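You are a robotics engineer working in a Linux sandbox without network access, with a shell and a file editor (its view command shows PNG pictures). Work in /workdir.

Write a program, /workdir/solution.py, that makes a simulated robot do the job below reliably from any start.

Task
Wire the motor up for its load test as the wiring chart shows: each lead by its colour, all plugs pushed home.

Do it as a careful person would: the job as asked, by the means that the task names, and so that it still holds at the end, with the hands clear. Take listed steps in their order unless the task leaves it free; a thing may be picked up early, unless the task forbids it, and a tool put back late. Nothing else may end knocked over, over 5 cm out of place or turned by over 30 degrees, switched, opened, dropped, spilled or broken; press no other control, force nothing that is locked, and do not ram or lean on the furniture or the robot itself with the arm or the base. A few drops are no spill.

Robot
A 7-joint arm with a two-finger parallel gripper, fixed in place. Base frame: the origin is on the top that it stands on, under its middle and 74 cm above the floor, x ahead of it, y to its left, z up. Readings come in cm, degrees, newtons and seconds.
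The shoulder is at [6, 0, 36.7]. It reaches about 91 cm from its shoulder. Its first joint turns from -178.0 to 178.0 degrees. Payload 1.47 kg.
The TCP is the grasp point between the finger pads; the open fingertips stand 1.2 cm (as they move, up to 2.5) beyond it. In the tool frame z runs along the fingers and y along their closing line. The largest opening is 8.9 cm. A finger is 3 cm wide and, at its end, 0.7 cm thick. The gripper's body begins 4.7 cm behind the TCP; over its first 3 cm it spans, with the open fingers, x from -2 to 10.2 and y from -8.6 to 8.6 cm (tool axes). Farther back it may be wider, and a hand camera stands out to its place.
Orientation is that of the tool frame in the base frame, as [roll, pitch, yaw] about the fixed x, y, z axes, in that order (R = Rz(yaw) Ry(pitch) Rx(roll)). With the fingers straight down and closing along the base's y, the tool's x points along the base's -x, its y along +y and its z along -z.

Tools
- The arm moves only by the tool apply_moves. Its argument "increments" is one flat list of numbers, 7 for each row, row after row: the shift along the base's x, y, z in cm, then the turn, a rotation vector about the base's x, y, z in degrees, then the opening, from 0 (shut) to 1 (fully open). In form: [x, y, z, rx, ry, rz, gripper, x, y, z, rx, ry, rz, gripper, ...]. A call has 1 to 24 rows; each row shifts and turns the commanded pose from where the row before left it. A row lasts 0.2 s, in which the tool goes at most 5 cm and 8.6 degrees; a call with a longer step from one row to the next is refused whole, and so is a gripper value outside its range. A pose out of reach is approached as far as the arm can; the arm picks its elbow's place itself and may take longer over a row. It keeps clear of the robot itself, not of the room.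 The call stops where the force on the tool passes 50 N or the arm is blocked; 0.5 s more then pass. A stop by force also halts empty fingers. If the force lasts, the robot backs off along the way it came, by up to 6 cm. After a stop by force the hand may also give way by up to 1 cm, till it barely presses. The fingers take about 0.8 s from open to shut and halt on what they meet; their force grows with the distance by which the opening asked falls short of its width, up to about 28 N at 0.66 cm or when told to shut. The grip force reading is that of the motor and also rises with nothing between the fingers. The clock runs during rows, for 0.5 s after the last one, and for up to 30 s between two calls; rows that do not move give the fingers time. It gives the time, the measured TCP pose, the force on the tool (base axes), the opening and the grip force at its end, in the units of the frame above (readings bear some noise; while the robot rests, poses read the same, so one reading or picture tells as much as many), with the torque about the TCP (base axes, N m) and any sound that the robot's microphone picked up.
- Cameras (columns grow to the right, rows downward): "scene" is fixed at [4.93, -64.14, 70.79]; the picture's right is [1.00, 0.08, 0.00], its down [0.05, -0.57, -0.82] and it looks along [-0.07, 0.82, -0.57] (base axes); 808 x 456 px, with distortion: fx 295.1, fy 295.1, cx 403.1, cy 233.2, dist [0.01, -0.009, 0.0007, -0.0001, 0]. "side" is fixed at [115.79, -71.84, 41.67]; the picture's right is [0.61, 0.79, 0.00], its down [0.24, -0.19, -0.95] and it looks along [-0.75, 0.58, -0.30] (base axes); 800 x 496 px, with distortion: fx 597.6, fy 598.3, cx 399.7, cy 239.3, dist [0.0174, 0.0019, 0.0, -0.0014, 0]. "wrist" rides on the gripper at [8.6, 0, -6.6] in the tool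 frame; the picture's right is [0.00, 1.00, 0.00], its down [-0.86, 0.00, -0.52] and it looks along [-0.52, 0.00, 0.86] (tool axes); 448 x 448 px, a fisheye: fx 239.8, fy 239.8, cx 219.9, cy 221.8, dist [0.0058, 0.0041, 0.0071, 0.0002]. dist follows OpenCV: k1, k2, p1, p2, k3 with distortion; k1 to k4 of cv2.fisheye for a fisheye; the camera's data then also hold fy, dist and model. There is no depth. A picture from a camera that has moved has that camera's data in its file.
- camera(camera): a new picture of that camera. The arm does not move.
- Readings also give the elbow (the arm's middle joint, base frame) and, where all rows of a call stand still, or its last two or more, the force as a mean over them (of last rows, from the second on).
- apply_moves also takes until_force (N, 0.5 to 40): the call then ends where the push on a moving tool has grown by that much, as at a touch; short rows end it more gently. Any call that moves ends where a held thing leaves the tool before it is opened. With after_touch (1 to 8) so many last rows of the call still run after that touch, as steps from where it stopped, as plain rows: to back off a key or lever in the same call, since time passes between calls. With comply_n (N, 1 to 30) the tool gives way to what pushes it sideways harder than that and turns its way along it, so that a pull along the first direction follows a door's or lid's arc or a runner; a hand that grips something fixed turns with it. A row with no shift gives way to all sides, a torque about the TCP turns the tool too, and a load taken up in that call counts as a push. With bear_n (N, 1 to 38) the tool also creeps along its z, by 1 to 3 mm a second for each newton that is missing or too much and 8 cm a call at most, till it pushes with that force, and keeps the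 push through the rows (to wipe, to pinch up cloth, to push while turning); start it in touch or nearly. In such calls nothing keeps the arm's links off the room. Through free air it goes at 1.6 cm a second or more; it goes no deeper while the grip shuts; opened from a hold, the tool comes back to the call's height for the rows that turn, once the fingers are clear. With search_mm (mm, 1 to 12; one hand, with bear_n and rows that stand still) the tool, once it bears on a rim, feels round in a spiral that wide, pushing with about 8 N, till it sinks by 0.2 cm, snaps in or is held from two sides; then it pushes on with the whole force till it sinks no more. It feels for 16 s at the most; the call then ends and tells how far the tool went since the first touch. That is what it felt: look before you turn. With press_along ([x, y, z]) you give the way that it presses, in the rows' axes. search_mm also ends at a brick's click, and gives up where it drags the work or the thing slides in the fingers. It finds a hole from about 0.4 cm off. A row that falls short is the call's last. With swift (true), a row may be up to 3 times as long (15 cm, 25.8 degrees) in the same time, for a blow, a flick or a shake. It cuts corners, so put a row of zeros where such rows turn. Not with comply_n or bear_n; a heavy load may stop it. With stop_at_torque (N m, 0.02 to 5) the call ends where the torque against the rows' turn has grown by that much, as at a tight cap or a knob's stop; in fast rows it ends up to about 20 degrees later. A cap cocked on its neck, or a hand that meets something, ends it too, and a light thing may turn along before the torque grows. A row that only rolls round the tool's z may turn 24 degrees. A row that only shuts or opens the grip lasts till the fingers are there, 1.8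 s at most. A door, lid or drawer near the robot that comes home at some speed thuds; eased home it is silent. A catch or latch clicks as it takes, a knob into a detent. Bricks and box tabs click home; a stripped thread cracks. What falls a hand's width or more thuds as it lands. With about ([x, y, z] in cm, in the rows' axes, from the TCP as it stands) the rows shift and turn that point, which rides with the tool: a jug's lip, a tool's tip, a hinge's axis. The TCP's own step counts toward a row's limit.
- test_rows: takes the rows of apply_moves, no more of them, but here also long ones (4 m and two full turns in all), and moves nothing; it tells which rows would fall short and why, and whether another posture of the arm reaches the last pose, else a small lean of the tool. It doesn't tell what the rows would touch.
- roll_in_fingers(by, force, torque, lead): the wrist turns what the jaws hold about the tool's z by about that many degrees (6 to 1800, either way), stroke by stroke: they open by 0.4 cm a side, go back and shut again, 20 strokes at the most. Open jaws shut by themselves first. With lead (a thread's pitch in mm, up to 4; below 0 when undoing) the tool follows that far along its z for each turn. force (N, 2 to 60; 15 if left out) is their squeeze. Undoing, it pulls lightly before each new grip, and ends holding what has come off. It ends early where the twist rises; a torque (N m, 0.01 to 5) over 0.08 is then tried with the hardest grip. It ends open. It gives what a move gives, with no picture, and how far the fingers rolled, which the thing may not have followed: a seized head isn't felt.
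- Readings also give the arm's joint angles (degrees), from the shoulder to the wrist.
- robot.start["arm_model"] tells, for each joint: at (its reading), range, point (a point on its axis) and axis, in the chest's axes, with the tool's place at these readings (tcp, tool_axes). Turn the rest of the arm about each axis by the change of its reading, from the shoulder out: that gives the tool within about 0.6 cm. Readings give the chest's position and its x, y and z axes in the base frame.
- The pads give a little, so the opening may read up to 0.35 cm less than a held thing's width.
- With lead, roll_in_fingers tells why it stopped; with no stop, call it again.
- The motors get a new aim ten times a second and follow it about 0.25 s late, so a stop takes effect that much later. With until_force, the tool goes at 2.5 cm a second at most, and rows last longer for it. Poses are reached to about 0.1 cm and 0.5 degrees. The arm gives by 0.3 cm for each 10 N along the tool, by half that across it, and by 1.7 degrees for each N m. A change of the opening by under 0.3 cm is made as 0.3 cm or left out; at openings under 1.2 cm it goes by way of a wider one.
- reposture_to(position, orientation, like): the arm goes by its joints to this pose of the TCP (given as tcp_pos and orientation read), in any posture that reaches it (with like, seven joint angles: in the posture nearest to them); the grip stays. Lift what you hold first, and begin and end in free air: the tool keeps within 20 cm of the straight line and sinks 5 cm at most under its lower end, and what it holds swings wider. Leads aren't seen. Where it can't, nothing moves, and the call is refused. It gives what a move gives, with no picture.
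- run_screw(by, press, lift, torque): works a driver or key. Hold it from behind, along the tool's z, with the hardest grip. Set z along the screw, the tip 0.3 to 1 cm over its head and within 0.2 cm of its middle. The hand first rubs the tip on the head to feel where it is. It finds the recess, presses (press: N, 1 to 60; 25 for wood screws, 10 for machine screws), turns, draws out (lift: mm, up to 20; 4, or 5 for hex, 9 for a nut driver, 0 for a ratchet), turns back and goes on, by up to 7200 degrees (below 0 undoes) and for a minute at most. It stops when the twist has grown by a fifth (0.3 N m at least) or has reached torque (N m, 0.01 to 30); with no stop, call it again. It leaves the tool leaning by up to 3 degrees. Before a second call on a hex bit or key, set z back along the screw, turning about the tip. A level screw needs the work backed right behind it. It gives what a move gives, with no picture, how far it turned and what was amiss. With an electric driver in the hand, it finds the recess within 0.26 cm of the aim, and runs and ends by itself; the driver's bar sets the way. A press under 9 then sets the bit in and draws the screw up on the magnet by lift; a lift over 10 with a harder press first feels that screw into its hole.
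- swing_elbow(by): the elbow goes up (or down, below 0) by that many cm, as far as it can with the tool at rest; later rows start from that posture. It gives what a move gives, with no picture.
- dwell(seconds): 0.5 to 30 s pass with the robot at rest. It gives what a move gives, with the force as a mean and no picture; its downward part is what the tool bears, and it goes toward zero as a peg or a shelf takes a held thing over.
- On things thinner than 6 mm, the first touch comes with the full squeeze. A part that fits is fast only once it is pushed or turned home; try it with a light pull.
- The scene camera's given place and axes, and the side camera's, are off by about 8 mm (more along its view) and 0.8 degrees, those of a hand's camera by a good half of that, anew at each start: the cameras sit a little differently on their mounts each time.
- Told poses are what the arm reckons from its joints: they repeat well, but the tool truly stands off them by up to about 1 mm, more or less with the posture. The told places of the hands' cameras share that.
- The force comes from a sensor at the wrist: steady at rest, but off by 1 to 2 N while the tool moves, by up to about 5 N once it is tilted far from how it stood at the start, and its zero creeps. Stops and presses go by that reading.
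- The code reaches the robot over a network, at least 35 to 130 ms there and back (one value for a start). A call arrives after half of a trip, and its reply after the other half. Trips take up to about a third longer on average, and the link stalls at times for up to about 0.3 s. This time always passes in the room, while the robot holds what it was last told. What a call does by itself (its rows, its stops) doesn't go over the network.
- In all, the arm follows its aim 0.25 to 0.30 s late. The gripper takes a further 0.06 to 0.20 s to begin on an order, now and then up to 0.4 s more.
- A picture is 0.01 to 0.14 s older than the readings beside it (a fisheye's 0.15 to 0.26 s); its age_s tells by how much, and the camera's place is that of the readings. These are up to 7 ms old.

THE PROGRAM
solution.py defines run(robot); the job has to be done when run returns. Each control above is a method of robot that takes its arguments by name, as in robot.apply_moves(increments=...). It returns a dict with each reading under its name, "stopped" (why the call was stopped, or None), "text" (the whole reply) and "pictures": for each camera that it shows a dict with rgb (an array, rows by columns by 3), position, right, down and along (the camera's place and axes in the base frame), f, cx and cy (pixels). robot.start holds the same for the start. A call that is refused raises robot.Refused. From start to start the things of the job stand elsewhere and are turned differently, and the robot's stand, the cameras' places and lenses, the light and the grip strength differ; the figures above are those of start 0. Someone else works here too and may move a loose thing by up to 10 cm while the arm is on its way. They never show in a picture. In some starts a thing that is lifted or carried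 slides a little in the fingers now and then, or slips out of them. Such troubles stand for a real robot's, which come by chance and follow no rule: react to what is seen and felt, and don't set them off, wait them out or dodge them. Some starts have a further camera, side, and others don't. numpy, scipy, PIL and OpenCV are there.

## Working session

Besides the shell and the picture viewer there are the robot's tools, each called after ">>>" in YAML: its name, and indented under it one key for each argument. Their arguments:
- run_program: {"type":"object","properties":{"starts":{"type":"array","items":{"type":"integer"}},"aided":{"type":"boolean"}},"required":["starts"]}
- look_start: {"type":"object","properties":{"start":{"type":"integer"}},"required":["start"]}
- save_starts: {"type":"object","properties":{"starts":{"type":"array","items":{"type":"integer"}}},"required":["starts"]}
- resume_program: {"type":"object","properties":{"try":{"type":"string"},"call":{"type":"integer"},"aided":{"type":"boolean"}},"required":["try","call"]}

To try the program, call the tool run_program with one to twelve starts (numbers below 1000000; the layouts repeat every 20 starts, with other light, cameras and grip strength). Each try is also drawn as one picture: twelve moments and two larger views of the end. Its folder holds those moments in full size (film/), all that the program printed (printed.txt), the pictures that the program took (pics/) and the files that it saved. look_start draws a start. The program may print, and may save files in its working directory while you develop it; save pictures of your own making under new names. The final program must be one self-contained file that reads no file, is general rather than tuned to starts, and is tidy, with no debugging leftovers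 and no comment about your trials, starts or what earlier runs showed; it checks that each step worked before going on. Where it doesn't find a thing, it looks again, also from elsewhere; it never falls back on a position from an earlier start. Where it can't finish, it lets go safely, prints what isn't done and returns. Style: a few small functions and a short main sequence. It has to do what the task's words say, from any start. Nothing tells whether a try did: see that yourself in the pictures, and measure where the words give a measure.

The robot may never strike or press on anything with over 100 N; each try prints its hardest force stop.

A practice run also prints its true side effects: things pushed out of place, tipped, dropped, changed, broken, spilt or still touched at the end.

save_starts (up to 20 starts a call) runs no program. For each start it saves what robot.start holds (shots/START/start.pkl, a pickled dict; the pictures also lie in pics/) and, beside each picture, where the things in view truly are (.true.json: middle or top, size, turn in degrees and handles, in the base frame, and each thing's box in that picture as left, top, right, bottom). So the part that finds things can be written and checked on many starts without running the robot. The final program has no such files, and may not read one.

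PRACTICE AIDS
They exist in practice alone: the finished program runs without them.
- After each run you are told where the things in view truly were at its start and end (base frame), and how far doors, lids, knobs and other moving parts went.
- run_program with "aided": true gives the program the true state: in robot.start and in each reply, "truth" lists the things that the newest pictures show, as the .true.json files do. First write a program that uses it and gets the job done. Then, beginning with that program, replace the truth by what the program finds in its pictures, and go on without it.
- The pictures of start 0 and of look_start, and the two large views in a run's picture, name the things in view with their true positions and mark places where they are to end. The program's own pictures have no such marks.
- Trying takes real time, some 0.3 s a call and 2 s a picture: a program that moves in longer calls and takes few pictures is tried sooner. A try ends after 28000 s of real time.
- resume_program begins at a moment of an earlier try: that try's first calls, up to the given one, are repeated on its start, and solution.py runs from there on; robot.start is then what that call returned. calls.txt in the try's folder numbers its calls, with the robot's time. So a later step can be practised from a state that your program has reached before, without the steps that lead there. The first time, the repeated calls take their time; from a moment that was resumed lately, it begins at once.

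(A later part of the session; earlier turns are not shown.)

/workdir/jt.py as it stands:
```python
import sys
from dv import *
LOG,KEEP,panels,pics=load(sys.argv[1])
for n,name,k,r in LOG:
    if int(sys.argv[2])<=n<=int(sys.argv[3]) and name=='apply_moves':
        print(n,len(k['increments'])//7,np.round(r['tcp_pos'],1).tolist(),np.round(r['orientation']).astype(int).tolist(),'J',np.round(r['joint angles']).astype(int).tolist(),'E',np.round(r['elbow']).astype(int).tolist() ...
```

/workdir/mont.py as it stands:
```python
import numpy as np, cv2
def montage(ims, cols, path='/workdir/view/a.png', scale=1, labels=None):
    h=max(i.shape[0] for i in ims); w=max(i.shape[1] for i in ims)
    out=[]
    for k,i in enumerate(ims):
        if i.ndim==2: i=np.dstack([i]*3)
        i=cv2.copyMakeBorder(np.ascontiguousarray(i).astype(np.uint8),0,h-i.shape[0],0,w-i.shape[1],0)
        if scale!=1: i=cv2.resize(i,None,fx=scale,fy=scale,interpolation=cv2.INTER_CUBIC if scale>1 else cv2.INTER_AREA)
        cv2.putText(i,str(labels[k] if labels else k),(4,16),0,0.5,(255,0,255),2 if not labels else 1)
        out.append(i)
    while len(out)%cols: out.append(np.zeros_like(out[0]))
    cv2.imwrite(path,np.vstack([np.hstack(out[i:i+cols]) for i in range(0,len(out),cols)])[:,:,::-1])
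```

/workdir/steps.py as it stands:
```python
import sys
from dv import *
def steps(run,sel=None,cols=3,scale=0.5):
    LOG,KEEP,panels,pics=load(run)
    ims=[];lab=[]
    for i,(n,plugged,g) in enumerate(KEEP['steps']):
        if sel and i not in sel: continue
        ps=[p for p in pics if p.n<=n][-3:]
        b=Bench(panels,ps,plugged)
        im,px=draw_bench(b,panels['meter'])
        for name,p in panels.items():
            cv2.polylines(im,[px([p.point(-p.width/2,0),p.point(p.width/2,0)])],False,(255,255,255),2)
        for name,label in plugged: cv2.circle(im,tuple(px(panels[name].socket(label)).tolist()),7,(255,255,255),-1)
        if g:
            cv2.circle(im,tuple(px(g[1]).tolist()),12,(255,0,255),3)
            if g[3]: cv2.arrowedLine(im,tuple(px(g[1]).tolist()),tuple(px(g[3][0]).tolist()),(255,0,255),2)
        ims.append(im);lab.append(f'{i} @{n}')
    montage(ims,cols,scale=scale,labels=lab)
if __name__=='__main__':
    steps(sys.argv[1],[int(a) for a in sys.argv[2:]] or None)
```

```bash
cd /workdir && cp solution.py v3.py
sed -n '/^\[37[0-9]\]/,/^\[39[3-9]\]/p' runs/018_start6/dbg.txt | head -24 | cut -c1-90; python jt.py 018_start8 63 65 | cut -c1-150;python jt.py 018_start10 69 71| cut -c1-150; python jt.py 018_start16 584 588 | cut -c1-150; python - <<'E'
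import steps, cv2, numpy as np
from dv import load
ims=[]
for run,sel in (('018_start11',range(9,27)),('018_start16',range(17,23)),('018_start14',range(0,9))):
    steps.steps(run,list(sel))
    im=cv2.imread('view/a.png'); ims.append(im); ims.append(np.full((6,im.shape[1],3),255,np.uint8))
cv2.imwrite('view/a.png',np.vstack(ims))
E
```

```text
[371] aim blue [0.15, -0.03, -0.0, 1.39, -0.0] misfit 0.01
[373] down [-0.04, -0.05, 0.05] [-0.2, -0.2, 0.0] [-21.5, 50.6, 11.3, 101.0, 11.4, 17.2, 1
[374] gap 1.32
[380] held [0.09, 0.0, -1.53] rise -0.04 misfit 0.03
[380] poke 0 0
[383]   push -0.21 [-0.09, 0.11, 0.16] [0.02, -0.0, -0.02] 
[384]   push 0.07 [-0.28, 0.26, 0.41] [0.02, 0.0, -0.01] 
[385]   push 0.36 [-1.94, 1.35, 1.76] [-0.04, -0.03, -0.03] 
[386]   push 0.39 [-4.82, -0.1, -0.06] [0.01, -0.03, -0.02] 
[387]   push 0.41 [-6.94, -0.01, -0.21] [0.05, -0.03, -0.02] 
[388]   push 0.48 [-9.07, 1.47, 1.06] [0.09, -0.04, -0.03] 
[389] poke 0 0.22
[392]   push -0.23 [-0.19, -0.1, 0.32] [0.01, 0.02, 0.01] 
[393]   push 0.0 [-0.11, 0.17, 0.25] [-0.01, 0.02, 0.0] 
63 8 [49.6, -9.5, 2.7] [-138, 0, 0] J [-40, 46, 13, 112, 36, 51, -58] E [26, -15, 54] F [0.3, 1.1, 0.2] 0.0 stopped in row 8: the force on the tool ch
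64 1 [49.6, -9.5, 2.8] [-138, 0, 0] J [-39, 46, 13, 112, 35, 52, -58] E [26, -15, 54] F [0.2, 0.7, -0.3] 0.0  
65 2 [49.6, -10.6, 2.9] [-138, 0, 0] J [-40, 46, 12, 110, 34, 53, -58] E [26, -15, 53] F [0.0, 0.8, -0.7] 0.0 stopped in row 1: the force on the tool 
69 8 [37.3, -15.3, 2.4] [-138, 0, 0] J [-40, 38, -1, 125, 39, 54, -75] E [23, -15, 56] F [-0.1, -0.7, 1.3] 0.0  
70 1 [37.3, -15.3, 2.4] [-138, 0, 0] J [-41, 38, -1, 125, 39, 55, -76] E [23, -15, 56] F [-0.1, -0.6, 0.3] 0.0  
71 2 [37.2, -17.4, 2.5] [-138, 0, 0] J [-42, 40, -2, 121, 37, 57, -76] E [23, -15, 56] F [0.0, -0.6, 0.3] 0.0 stopped in row 1: the force on the tool 
584 3 [60.6, -21.9, 2.9] [-180, 17, -74] J [-40, 58, 18, 82, -4, 53, 48] E [28, -16, 48] F [0.5, 0.5, 0.3] 1.33  
585 2 [60.5, -22.0, 9.0] [-180, 17, -74] J [-40, 51, 19, 84, -3, 58, 49] E [27, -16, 51] F [0.6, 0.7, -0.7] 1.33  
586 1 [60.5, -22.0, 8.9] [-180, 17, -74] J [-40, 51, 19, 84, -3, 58, 49] E [27, -16, 51] F [0.5, 0.7, -0.6] 1.33  
587 4 [65.9, -21.4, 8.8] [180, 18, -81] J [-35, 60, 17, 67, -1, 64, 56] E [30, -15, 47] F [-1.9, 2.4, -1.4] 1.33 stopped in row 2: the force on the to
588 15 [66.0, -21.4, 5.8] [180, 18, -81] J [-34, 64, 17, 65, -1, 62, 56] E [30, -15, 45] F [-1.6, 1.3, 0.9] 1.33 stopped in row 10: the force on the t
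```

View /workdir/view/a.png

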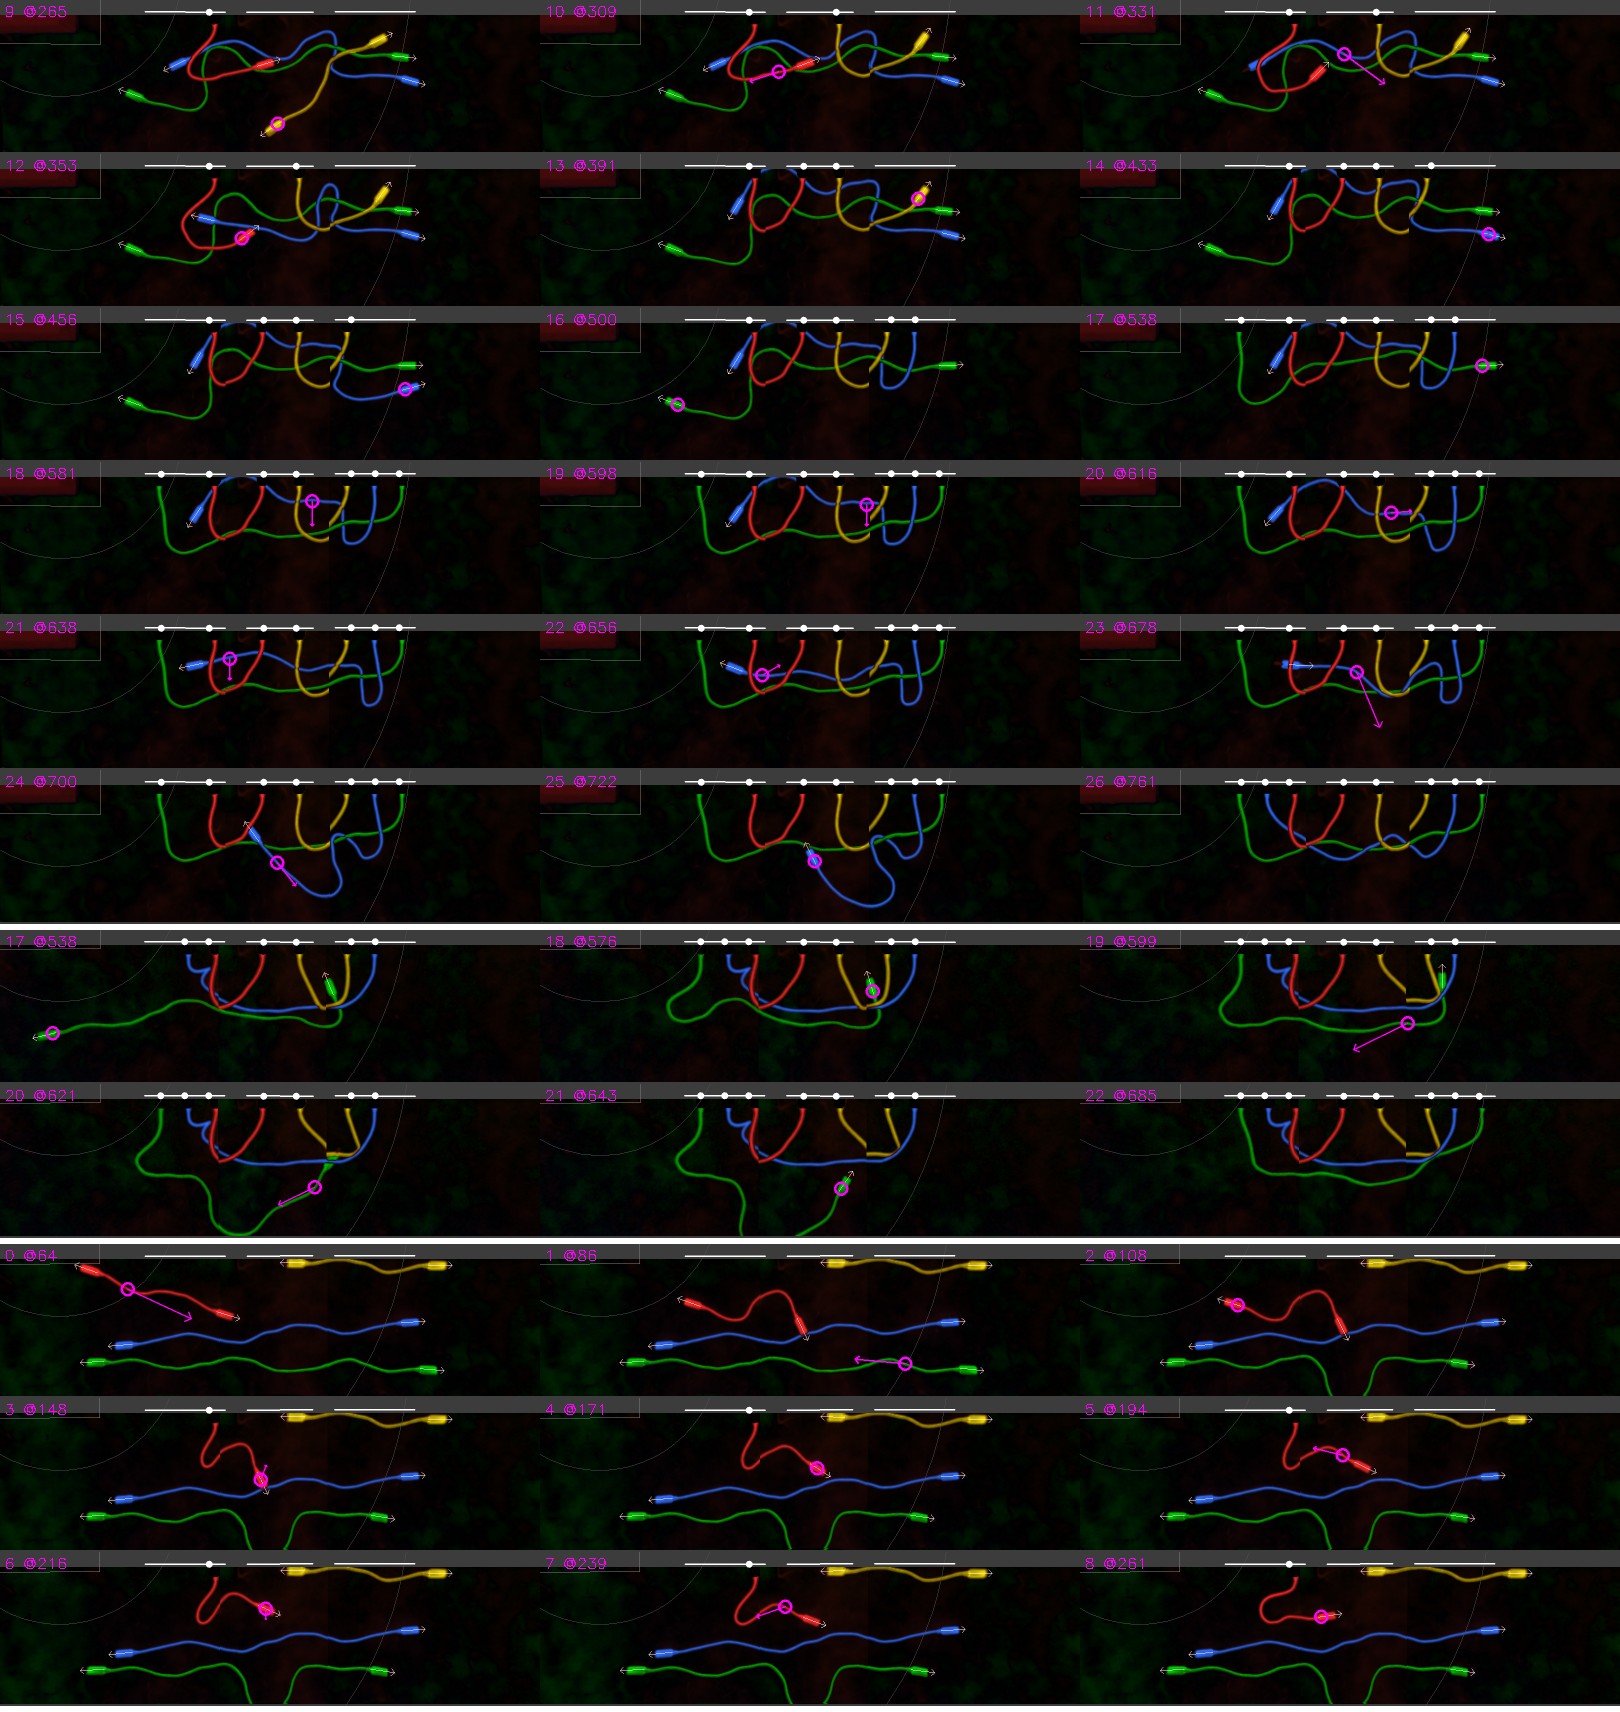

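```bash
cd /workdir && cat build.sh && wc -l parts/*.py && cat parts/p1.py parts/p2.py
```

```text
cd /workdir && cat parts/p1.py parts/p2.py parts/p3.py parts/p4.py parts/dev.py > solution.py && python -m py_compile solution.py
   28 parts/dev.py
  205 parts/p1.py
  125 parts/p2.py
  182 parts/p3.py
  363 parts/p4.py
   20 parts/probe1.py
   24 parts/probe2.py
   21 parts/probe3.py
   10 parts/probe4.py
  978 total
"""Wires the motor for its load test: finds the sockets, then plugs in each lead as the chart shows."""
from collections import namedtuple
from itertools import product

import cv2
import numpy as np
from scipy import ndimage
from scipy.optimize import least_squares
from scipy.sparse import csgraph
from scipy.spatial import ConvexHull, cKDTree
from scipy.spatial.transform import Rotation
from scipy.special import expit

# The wiring chart. Lengths are in cm, angles in degrees, forces in N.
CHART = {
    "red": (("supply", "L"), ("meter", "IN")),
    "yellow": (("meter", "OUT"), ("motor", "L")),
    "blue": (("supply", "N"), ("motor", "N")),
    "green": (("supply", "E"), ("motor", "E")),
}
# The boxes from left to right: sockets (to the right of the panel's middle), width and height.
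BOXES = {
    "supply": ({"E": -4.8, "N": 0.0, "L": 4.8}, 16.0, 15.2),
    "meter": ({"IN": -3.2, "OUT": 3.2}, 13.2, 13.2),
    "motor": ({"L": -4.8, "N": 0.0, "E": 4.8}, 16.0, 10.5),
}
SOCKET_Z = 4.2
# The leads' colours against the bench's: the logarithms of red over green and of blue over green.
HUES = {"red": (1.58, 0.24), "yellow": (0.57, -1.3), "blue": (-0.24, 0.84), "green": (-0.66, -0.46)}
PLUG_WIDTH, PLUG_BODY, PLUG_PIN, PLUG_SLEEVE = 1.3, 3.2, 1.6, 1.0

SHOULDER = np.array([6.0, 0.0, 36.7])
UP = np.array([0.0, 0.0, 1.0])
FULL_GAP = 8.9
FINGER_TIP, FINGER_HALF = 2.5, 1.5
TILT = 17.0  # the fingers lean towards the pin, which keeps the hand off the panels
TRAVEL_Z = 20.0
LEAST_TWIST = -25.0
RAKE_ROLL = 42.0
GRIP_Z, CABLE_TOP, CARRY_Z = 0.1, 0.38, 6.0
FLANGE, WRIST, REACH, FOLDED, COLUMN = 24.7, 7.6, 63.3, 21.5, 9.5
STAND = (np.array([0, 5, 0]), np.eye(3), (15.2, 19.7, 11.2))
POKES = ((0, 0), (0, 0.22), (0, -0.22), (0.2, 0.11), (-0.2, 0.11), (0, 0.44), (0.2, -0.11), (-0.2, -0.11), (0, -0.44))
PLUG_GAP, CABLE_GAP = 2.3, 1.6
GRIP_BACK = 1.85  # from the front of a plug to the middle of the fingertips
# The hand as blocks in the tool frame: x from and to, z from and to, half its width, and how that grows with the gap.
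HAND = ((-1.5, 1.5, -0.5, 2.5, 0.7, 0.5), (-1.5, 1.5, -3.0, -1.0, 2.8, 0.5), (-2.0, 2.0, -6.0, -3.5, 5.3, 0.45),
        (-3.8, 3.8, -20.0, -7.5, 5.3, 0), (-5.6, -3.8, -12.0, -8.4, 2.5, 0), (3.8, 10.8, -12.0, -5.5, 1.8, 0))
BENCH_DEPTH, CELL = 28.0, 0.1  # from the panels to the front edge; the grain of the view from above
# Places from which to look for the boxes: bearing and distance from the shoulder, and the camera's yaw.
LOOKOUTS = ((-58, 42, 60), (-38, 52, 85), (-68, 55, 45), (-20, 50, 95), (-85, 42, 10), (15, 45, 130), (50, 45, 160))


End = namedtuple("End", "colour socket path yaw anchor")
Grip = namedtuple("Grip", "cost use end tcp axes gap target")


class Trouble(Exception):
    """A step did not work."""


def heading(degrees):
    angle = np.radians(degrees)
    return np.stack([np.cos(angle), np.sin(angle), 0 * angle], -1)


def bearing(vector):
    return np.degrees(np.arctan2(vector[..., 1], vector[..., 0]))


def wrap(degrees):
    return (degrees + 180) % 360 - 180


def at_height(point, z):
    return np.array([point[0], point[1], z])


def distances(things, points):
    """How far each point is from the nearest of the things, seen from above."""
    return cKDTree(np.vstack([np.reshape(things, (-1, 3)), [1000, 0, 0]])[:, :2]).query(points[..., :2])[0]


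def twist(point, yaw):
    """The yaw against the way out from the shoulder, within the range that the wrist can turn through."""
    return (yaw - bearing(point - SHOULDER) - LEAST_TWIST) % 360 + LEAST_TWIST


def level_axes(yaw):
    """Columns: ahead, left and up."""
    return Rotation.from_euler("z", yaw, degrees=True).as_matrix()


def tool_axes(yaw, tilt=0.0, roll=0.0):
    """Fingers down, the camera behind them and looking along yaw."""
    angles = np.stack(np.broadcast_arrays(yaw, roll, -tilt), -1)
    return Rotation.from_euler("ZXY", angles, degrees=True).as_matrix() * [-1, 1, -1]


def lean(position, axes):
    """The yaw, tilt and roll of a pose, the yaw counted as the wrist can turn."""
    yaw, roll, pitch = Rotation.from_matrix(axes * [-1, 1, -1]).as_euler("ZXY", degrees=True)
    return np.array([bearing(position - SHOULDER) + twist(position, yaw), -pitch, roll])


class Picture:
    """A picture of the wrist camera; mount corrects the camera's told place (shift, rotation vector)."""

    def __init__(self, data, mount):
        self.data, self.rgb = data, data["rgb"].astype(np.float32)
        self.grey = self.rgb.mean(2)
        self.told = Rotation.from_matrix(np.column_stack([data["right"], data["down"], data["along"]])).as_matrix()
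        self.centre, self.focus = np.array([data["cx"], data["cy"]]), np.array([data["f"], data["fy"]])
        self.angles = np.linspace(0, 2, 2000)
        self.radii = self.angles * np.polyval([*data["dist"][::-1], 1], self.angles ** 2)
        self.remount(mount)

    def remount(self, mount):
        self.position = self.data["position"] + self.told @ mount[:3]
        self.axes = self.told @ Rotation.from_rotvec(mount[3:]).as_matrix()

    def project(self, points):
        local = (points - self.position) @ self.axes
        off = np.hypot(local[..., 0], local[..., 1]) + 1e-9
        radius = np.interp(np.arctan2(off, local[..., 2]), self.angles, self.radii)
        return self.centre + self.focus * local[..., :2] * (radius / off)[..., None]

    def rays(self, pixels):
        flat = (pixels - self.centre) / self.focus
        radius = np.linalg.norm(flat, axis=-1, keepdims=True) + 1e-9
        angle = np.interp(radius, self.radii, self.angles)
        return np.concatenate([flat / radius * np.sin(angle), np.cos(angle)], -1) @ self.axes.T

    def on_level(self, pixels, z):
        rays = self.rays(pixels)
        return self.position + rays * (z - self.position[2]) / np.minimum(rays[..., 2:], -1e-3)

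    def sample(self, image, points):
        """The values of an image of this picture's size at these points; 0 outside."""
        pixels = self.project(points).astype(np.float32)
        rows = pixels.reshape(-1, points.shape[-2], 2)
        values = cv2.remap(image, rows, None, cv2.INTER_LINEAR)
        return values.reshape(points.shape[:-1] + image.shape[2:])


class Arm:
    """Moves the robot and keeps its newest readings."""

    def __init__(self, robot):
        self.robot, self.mount, self.grip, self.heard = robot, np.zeros(6), 1.0, ""
        self.note(robot.start)

    def note(self, reply):
        self.reply, self.position, self.gap = reply, np.array(reply["tcp_pos"]), reply["finger_gap"]
        self.axes = Rotation.from_euler("xyz", reply["orientation"], degrees=True).as_matrix()
        self.heard += str(reply.get("heard", ""))

    def look(self):
        self.note(self.robot.dwell(seconds=0.5))
        return Picture(self.robot.camera(camera="wrist")["pictures"]["wrist"], self.mount)

    def rows(self, steps, hold=0, **options):
        """Runs steps of (shift, turn); tells whether a touch that was asked for ended them."""
        steps = [*steps] + [np.zeros(6)] * hold
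        for first in range(0, len(steps), 24):
            flat = [float(v) for step in steps[first:first + 24] for v in (*step, self.grip)]
            self.note(self.robot.apply_moves(increments=flat, **options))
            if self.reply["stopped"]:
                if options and "as was asked" in self.reply["stopped"]:
                    return True
                raise Trouble("the arm was stopped: " + self.reply["stopped"])
        return False

    def shift(self, by, stride=4.0, **options):
        count = int(np.linalg.norm(by) / stride) + 1
        return self.rows([np.r_[by, 0, 0, 0] / count] * count, **options)

    def set_gap(self, gap):
        self.grip = gap / FULL_GAP
        self.rows([], hold=3)

    def go(self, position, axes, stride=4.0, **options):
        """Goes straight to the pose, turning the way that the wrist allows."""
        start, end = lean(self.position, self.axes), lean(position, axes)
        start[0] += 360 * round((bearing(self.position - SHOULDER) + 180 - self.reply["joint angles"][6] - start[0]) / 360)
        count = int(max(np.linalg.norm(position - self.position) / stride, abs(end - start).sum() / 8)) + 1
        frames = Rotation.from_matrix(tool_axes(*np.linspace(start, end, count + 1).T))
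        turns = (frames[1:] * frames[:-1].inv()).as_rotvec(degrees=True)
        return self.rows([np.r_[(position - self.position) / count, turn] for turn in turns], **options)

    def travel(self, position, axes, height=TRAVEL_Z):
        """Goes to the pose by way of a safe height, where the arm takes up a posture with its elbow on top."""
        if self.position[2] < height - 0.5:
            self.shift(UP * (height - self.position[2]))
        above = at_height(position, max(self.position[2], position[2]))
        turn, reach = bearing(position - SHOULDER), np.linalg.norm((position - SHOULDER)[:2]) - 38
        like = [turn, 1.8 * reach, 0, 145 - 2 * reach, 0, 45, min(180 + turn - lean(position, axes)[0], 170)]
        try:
            self.note(self.robot.reposture_to(position=above.tolist(), like=[float(angle) for angle in like],
                                              orientation=Rotation.from_matrix(axes).as_euler("xyz", degrees=True).tolist()))
        except self.robot.Refused as refusal:
            dbg('NOTE refused', above, str(refusal)[:200])
            self.go(above, axes)
        if above[2] > position[2] + 0.5 and self.go(position, axes, until_force=8):
            raise Trouble("the hand met something on its way down")
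class Panel:
    """The front of a box: its middle on the bench, and the yaw in which plugs go in."""

    def __init__(self, name, x, y, yaw):
        self.sockets, self.width, self.height = BOXES[name]
        self.middle, self.yaw, self.axes = np.array([x, y, 0.0]), yaw, level_axes(yaw)

    def point(self, right, z, out=0.0):
        return self.middle + np.stack(np.broadcast_arrays(-out, -right, z), -1) @ self.axes.T

    def socket(self, label):
        return self.point(self.sockets[label], SOCKET_Z)


def panel_guesses(picture, name):
    """Rows of score, x, y, yaw: dark spots spaced as the box's sockets, on a light face over a darker bench."""
    grey = cv2.GaussianBlur(picture.grey, (0, 0), 0.8)
    depth = cv2.morphologyEx(grey, cv2.MORPH_BLACKHAT, np.ones((11, 11))) / (grey + 30)
    depth = cv2.GaussianBlur(depth, (0, 0), 1.2)
    peaks = np.argwhere((depth == ndimage.maximum_filter(depth, 3)) & (depth > 0.08))
    spots = picture.on_level(peaks[:, ::-1], SOCKET_Z)
    spots = spots[np.linalg.norm(spots - picture.position, axis=1) < 75]
    if not len(spots):
        return np.zeros((0, 4))
    rights = np.array(list(BOXES[name][0].values()))
    dark = [(0, -r - d, 0) for r in rights for d in (-0.4, 0, 0.4)]
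    light = [(0, -r - d, z) for r in rights for d, z in ((-1.9, 0), (1.9, 0), (-1.9, 2), (1.9, 2), (0, -1.9))]
    bench = [(out, -r, -SOCKET_Z) for r in rights for out in (0, -1.5, -3)]
    guesses = []
    for yaw in range(0, 360, 3):
        axes = level_axes(yaw)
        middles = spots + axes[:, 1] * rights[0]
        darks, lights, benches = (picture.sample(grey, middles[:, None] + np.array(points) @ axes.T)
                                  for points in (dark, light, bench))
        darkest = darks.reshape(len(spots), -1, 3).mean(2).max(1)
        score = (lights.min(1) - np.maximum(darkest, np.median(benches, 1))) / (lights.mean(1) + 30)
        facing = (middles - picture.position) @ axes[:, 0] > 8
        guesses.append(np.column_stack([score, middles[:, :2], 0 * score + yaw])[facing & (score > 0.05)])
    return np.vstack(guesses)


def pick_panels(pictures):
    """The best three guesses that stand in a row as the boxes do, or None."""
    triples, pairs = (np.vstack([panel_guesses(p, name) for p in pictures]) for name in ("supply", "meter"))
    triples = triples[np.argsort(-triples[:, 0])[:150]]
    best, found = 0, None
    for supply, motor in product(triples, triples):
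        along = motor[1:3] - supply[1:3]
        yaw = bearing(along) + 90
        if not 32 < np.linalg.norm(along) < 46 or max(abs(wrap(supply[3] - yaw)), abs(wrap(motor[3] - yaw))) > 25:
            continue
        between = np.linalg.norm(pairs[:, 1:3] - supply[1:3] - along / 2, axis=1) < 6
        meters = pairs[between & (abs(wrap(pairs[:, 3] - yaw)) < 25)]
        if len(meters) and supply[0] + motor[0] + meters[:, 0].max() > best:
            meter = meters[meters[:, 0].argmax()]
            best, found = supply[0] + motor[0] + meter[0], (supply, meter, motor)
    return found and {name: Panel(name, *guess[1:]) for name, guess in zip(BOXES, found)}


def find_ring(picture, panel, label, reach):
    """The pixel of a socket's middle, sought within reach of where it should be; None if it isn't plain."""
    cell = 0.04
    small, large = np.arange(-28, 29) * cell, np.arange(-28 - int(reach / cell), 29 + int(reach / cell)) * cell
    radius = np.hypot(*np.meshgrid(small, small))
    ring = ((radius > 0.87) | ((radius > 0.21) & (radius < 0.52))).astype(np.float32)
    right, z = np.meshgrid(panel.sockets[label] + large, SOCKET_Z + large)
    match = cv2.matchTemplate(picture.sample(picture.grey, panel.point(right, z)),
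                              cv2.GaussianBlur(ring, (0, 0), 1.5), cv2.TM_CCOEFF_NORMED)
    row, column = np.unravel_index(match.argmax(), match.shape)
    if match.max() < 0.75 or not (0 < row < len(match) - 1 and 0 < column < len(match) - 1):
        return None
    fine = [cell * (a - c) / (2 * (a - 2 * b + c))
            for a, b, c in (match[row, column - 1:column + 2], match[row - 1:row + 2, column])]
    return picture.project(panel.point(right[0, column + 28] + fine[0], z[row + 28, 0] + fine[1]))


def fit_panels(panels, pictures, mount, reach):
    """Fits the panels and the camera's mount to the sockets in the pictures; also tells which were seen."""
    seen = [(picture, name, label, find_ring(picture, panel, label, reach))
            for picture in pictures for name, panel in panels.items() for label in panel.sockets
            if np.linalg.norm(panel.socket(label) - picture.position) < 36]
    seen = [sight for sight in seen if sight[3] is not None]
    guess = np.r_[mount, np.ravel([[*panel.middle[:2], panel.yaw] for panel in panels.values()])]

    def unpack(values):
        for picture in pictures:
            picture.remount(values[:6])
        return {name: Panel(name, *place) for name, place in zip(panels, values[6:].reshape(-1, 3))}

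    def errors(values):
        fitted = unpack(values)
        misses = [picture.project(fitted[name].socket(label)) - pixel for picture, name, label, pixel in seen]
        return np.concatenate([*misses, values[:3], values[3:6] * 50, (values - guess)[6:] * 0.01,
                               wrap(np.diff(values[8::3])) * 0.5])

    values = least_squares(errors, guess, loss="soft_l1", f_scale=0.5, x_scale="jac").x
    good = np.linalg.norm(errors(values)[:2 * len(seen)].reshape(-1, 2), axis=1) < 1.5
    return unpack(values), values[:6], [sight[1:3] for sight, ok in zip(seen, good) if ok]


def find_panels(arm):
    """Looks round from high up for the boxes, then measures them from close by."""
    pictures = []
    for turn, radius, yaw in LOOKOUTS:
        arm.travel(at_height(SHOULDER + radius * heading(turn), 40), tool_axes(yaw, 10), 47)
        pictures.append(arm.look())
        panels = pick_panels(pictures)
        if panels:
            break
    else:
        raise Trouble("the three boxes were not found")
    pictures = []
    for views in (((0, 12, 14, 10, 0), (-25, 9, 9, 25, 0), (30, 13, 12, 0, 15)), ((0, 14, 11, 17, 0), (15, 10, 16, 0, 0))):
        for panel in panels.values():
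            for turn, out, z, tilt, roll in views:
                place = panel.point(-out * np.tan(np.radians(turn)) * 0.8, z, out)
                arm.travel(place, tool_axes(panel.yaw - turn, tilt, roll))
                pictures.append(arm.look())
        for reach in (2.2, 0.6):
            panels, arm.mount, seen = fit_panels(panels, pictures, arm.mount, reach)
        if all(seen.count((name, label)) >= 2 for name in panels for label in panels[name].sockets):
            return panels
    raise Trouble("the sockets were not seen clearly")
```

```bash
cd /workdir && cat parts/p3.py
```

```text
def colour_shares(picture, row):
    """For each lead's colour, how much of it each pixel shows (0 to 1), judged against the bench's colour."""
    bench = picture.sample(picture.rgb, row.point(np.linspace(-50, 45, 60), 0, np.linspace(3, 26, 20)[:, None]))
    logs = np.log((cv2.GaussianBlur(picture.rgb, (0, 0), 0.6) + 5) / (np.median(bench[bench.min(2) > 8], 0) + 5))
    chroma = logs[..., ::2] - logs[..., 1:2]
    shares = {}
    for colour, hue in HUES.items():
        along, across = np.moveaxis(chroma @ np.array([[hue[0], hue[1]], [hue[1], -hue[0]]]) / np.dot(hue, hue), -1, 0)
        shares[colour] = np.clip(along - 2 * np.maximum(abs(across) - 0.25, 0), 0, 1).astype(np.float32)
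    return shares


def plug_parts(front, axes):
    """The corners of a plug's body and of its sleeve; front is the middle of the face that bears the pin."""
    circle, back = heading(np.arange(0, 360, 22.5))[:, [2, 0, 1]], np.array([-1, 0, 0])
    square = np.sign(circle) * abs(circle) ** 0.65 * PLUG_WIDTH / 2
    body = np.vstack([square, square + (PLUG_BODY - 0.2) * back, 0.75 * square + PLUG_BODY * back])
    sleeve = np.vstack([0.36 * circle + PLUG_BODY * back, 0.24 * circle + (PLUG_BODY + PLUG_SLEEVE) * back])
    return front + body @ axes.T, front + sleeve @ axes.T


def outside(picture, corners, pixels):
    """How far the pixels lie outside the outline of a convex thing."""
    sides = ConvexHull(picture.project(corners)).equations
    return (pixels @ sides[:, :2].T + sides[:, 2]).max(-1)


def fit_plug(picture, row, colour, front, axes, slack):
    """Fits a plug's outline to its colour: the shift ahead, left and up, the yaw and the pitch; and the misfit."""
    shares = colour_shares(picture, row)
    covered = np.max([shares[name] for name in shares if name != colour], 0) > 0.4
    light = shares[colour] * cv2.GaussianBlur(picture.rgb, (0, 0), 0.6).max(2)
    filled = light / np.maximum(ndimage.maximum_filter(light, 7), 1) * (ndimage.maximum_filter(shares[colour], 3) > 0.35)

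    def parts(values):
        turn = Rotation.from_euler("ZY", [values[3], -values[4]], degrees=True).as_matrix()
        return plug_parts(front + axes @ values[:3], axes @ turn)

    def errors(values):
        distance = np.min([outside(picture, part, pixels) for part in parts(values)], 0)
        return np.r_[expit(-distance / blur) - seen, values / slack]

    values = np.zeros(5)
    for margin, blur in ((14, 2.0), (5, 0.7)):
        pixels = np.argwhere(~covered)[:, ::-1]
        pixels = pixels[outside(picture, parts(values)[0], pixels) < margin]
        seen = np.clip(filled[pixels[:, 1], pixels[:, 0]] * 1.6 - 0.3, 0, 1)
        values = least_squares(errors, values, x_scale=slack, max_nfev=25).x
    return values, (errors(values) ** 2).sum() / (seen.sum() + 1)


def find_plugs(points, own, others):
    """The front and yaw of each loose plug in a mask of its colour, the largest first."""
    disc = cv2.getStructuringElement(cv2.MORPH_ELLIPSE, (9, 9))
    labels, count = ndimage.label(ndimage.binary_opening(own | (others & ndimage.binary_closing(own, disc)), disc))
    plugs = []
    for blob in sorted((points[labels == n + 1] for n in range(count)), key=len, reverse=True):
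        middle, axis = blob.mean(0), np.linalg.svd(blob - blob.mean(0), full_matrices=False)[2][0]
        near = points[own] - middle
        along = near[np.linalg.norm(near, axis=1) < 4.5] @ axis
        axis = -axis * np.sign(along[abs(along) > 2].sum() + 1e-9)
        if len(blob) * CELL ** 2 > 2.2:
            plugs.append((at_height(middle + axis * (PLUG_BODY / 2 + 0.1), PLUG_WIDTH / 2), bearing(axis)))
    return plugs


def trace(points, start):
    """The middle line of a lead, in steps of half a cm from start to its farthest seen point."""
    points = np.vstack([at_height(start, points[0, 2]), points[::3]])
    tree = cKDTree(points)
    links = tree.sparse_distance_matrix(tree, 6.0, output_type="coo_matrix").tocsr()
    before = csgraph.dijkstra(links.power(1.5), indices=0, return_predecessors=True)[1]
    lengths = csgraph.dijkstra(csgraph.reconstruct_path(links, before), indices=0)
    chain = [np.where(np.isfinite(lengths), lengths, 0).argmax()]
    while chain[-1]:
        chain.append(before[chain[-1]])
    line = np.array([points[near].mean(0) for near in tree.query_ball_point(points[chain[::-1]], 0.7)])
    line[0] = points[0]
    way = np.r_[0, np.linalg.norm(np.diff(line, axis=0), axis=1).cumsum()]
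    return np.column_stack([np.interp(np.arange(0, way[-1] + 0.01, 0.5), way, values) for values in line.T])


def from_above(panels, pictures, plugged, heights):
    """For each height, the points of a level grid before the boxes and the colours' shares there."""
    row, layers = panels["meter"], []
    for picture in pictures:
        layers.append(np.dstack(list(colour_shares(picture, row).values())))
        pixels = np.indices(picture.grey.shape).T[..., ::-1].transpose(1, 0, 2)
        for socket in plugged:
            layers[-1][outside(picture, plug_parts(hole_of(panels, socket), row.axes)[0], pixels) < 3] = 0
    for z in heights:
        points = row.point(np.arange(-56, 52, CELL), z, np.arange(0.6, BENCH_DEPTH, CELL)[:, None])
        costs = []
        for picture in pictures:
            x, y = np.moveaxis(picture.project(points) - picture.centre, -1, 0)
            cost = np.where((abs(x) > 215) | (y < -215) | (np.hypot(x, y) > 255), 100, np.where(y > 45, 3, 1))
            costs.append(cost * np.linalg.norm(points - picture.position, axis=2))
        shares = np.array([picture.sample(layer, points) for picture, layer in zip(pictures, layers)])
        yield points, np.take_along_axis(shares, np.argmin(costs, 0)[None, ..., None], 0)[0]


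def hole_of(panels, socket):
    return panels[socket[0]].socket(socket[1])


def tcp_over(tips, axes, gap=0.0, height=0.0):
    """Where the TCP is when the fingertips stand that high over these points of the bench."""
    corner = FINGER_HALF * abs(axes[..., 2, :1]) + (gap / 2 + 0.7) * abs(axes[..., 2, 1:2])
    return tips * [1, 1, 0] - FINGER_TIP * axes[..., 2] + UP * (corner + height)


def plug_grip(fronts, yaws):
    """The poses in which plugs that lie so are taken for plugging in."""
    axes = tool_axes(yaws, TILT)
    return tcp_over(fronts - GRIP_BACK * heading(yaws), axes, height=GRIP_Z), axes


class Bench:
    """The leads in front of the boxes, and the room that the hand has among them."""

    def __init__(self, panels, pictures, plugged):
        self.panels, self.row, self.plugged = panels, panels["meter"], plugged
        (points, shares), (high_points, high_shares) = from_above(panels, pictures, plugged, (0.5, 3.5))
        self.cable, self.plugs, self.raised = {}, {}, {}
        for index, colour in enumerate(HUES):
            labels = ndimage.label(shares[..., index] > 0.4, np.ones((3, 3)))[0]
            self.cable[colour] = points[(labels > 0) & (np.bincount(labels.ravel())[labels] > 25)]
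            self.plugs[colour] = find_plugs(points, shares[..., index] > 0.5, shares.max(2) > 0.3)
            high = high_points[high_shares[..., index] > 0.5]
            holes = [hole_of(panels, socket) for socket in CHART[colour] if socket in plugged]
            self.raised[colour] = high[distances(holes, high) < (13 if len(holes) == 2 else 10)]
        self.shares = shares

    def out(self, points):
        return (self.row.middle - points) @ self.row.axes[:, 0]

    def loose_ends(self, colour):
        """The lead's ends that are still to be plugged in; yaw is None where the plug is out of sight."""
        free, cable = [socket for socket in CHART[colour] if socket not in self.plugged], self.cable[colour]
        if not free or len(cable) < 50:
            return []
        anchor = next((hole_of(self.panels, socket) - 4.2 * self.row.axes[:, 0]
                       for socket in CHART[colour] if socket in self.plugged), None)
        found = [(trace(cable, front), yaw) for front, yaw in self.plugs[colour][:len(free)]]
        if len(found) < len(free):
            first = found[0][0][0] if found else cable[0] if anchor is None else anchor
            found.append((trace(cable, trace(cable, first)[-1]), None))
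        return [End(colour, free[0 if (path[0] - path[-1]) @ self.row.axes[:, 1] > 0 else -1], path, yaw, anchor)
                for path, yaw in found]

    def flat_things(self, end):
        return np.vstack([points for colour, points in self.cable.items() if colour != end.colour])

    def tall_things(self, end):
        """Points on the other plugs, and on the other leads where they hang from their sockets."""
        plugs = [front - np.linspace(-1, 4.5, 8)[:, None] * heading(yaw) for colour in HUES for front, yaw in
                 self.plugs[colour] if colour != end.colour or np.linalg.norm(front - end.path[0]) > 2]
        return np.vstack(plugs + [points for colour, points in self.raised.items() if colour != end.colour])

    def arm_room(self, tcps, axes, gap):
        """For poses of the hand, how many cm are to spare round it and in the arm's reach."""
        hand = np.array([point for x0, x1, z0, z1, half, growth in HAND for point in
                         product(np.linspace(x0, x1, 4), np.linspace(-1, 1, 7) * (half + growth * gap), (z0, z1))])
        points = tcps[..., None, :] + hand @ np.swapaxes(axes, -1, -2)
        blocks = [(self.row.point(0, 0, -10), self.row.axes, (10.3, 27.6, 16)), STAND]
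        blocks += [(hole_of(self.panels, socket), self.row.axes, (6, 1.2, 1.2)) for socket in self.plugged]
        rooms = [(abs((points - middle) @ frame) - half).max(-1).min(-1) for middle, frame, half in blocks]
        flanges = tcps - FLANGE * axes[..., 2] - SHOULDER
        along = (flanges * axes[..., 2]).sum(-1)
        turn = twist(tcps, bearing(-axes[..., 0]))
        return np.min([*rooms, distances(SHOULDER, points).min(-1) - COLUMN, points[..., 2].min(-1) + 9,
                       REACH - np.hypot(along, np.sqrt((flanges ** 2).sum(-1) - along ** 2) - WRIST),
                       np.linalg.norm(flanges[..., :2], axis=-1) - FOLDED, (turn - 6) / 10, (325 - turn) / 10], 0)

    def finger_room(self, end, tcps, axes, gap):
        """For grips on a lead, how many cm are to spare between the open fingertips and the other leads."""
        sole = np.array(list(product(np.linspace(-1.4, 1.4, 5), np.linspace(-1, 1, 7) * (gap / 2 + 0.35), [FINGER_TIP])))
        points = tcps[..., None, :] + sole @ np.swapaxes(axes, -1, -2)
        flat = np.where(points[..., 2] > CABLE_TOP, np.inf, distances(self.flat_things(end), points) - 0.15)
        return np.minimum(flat, distances(self.tall_things(end), points) - 1.2).min(-1)
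```

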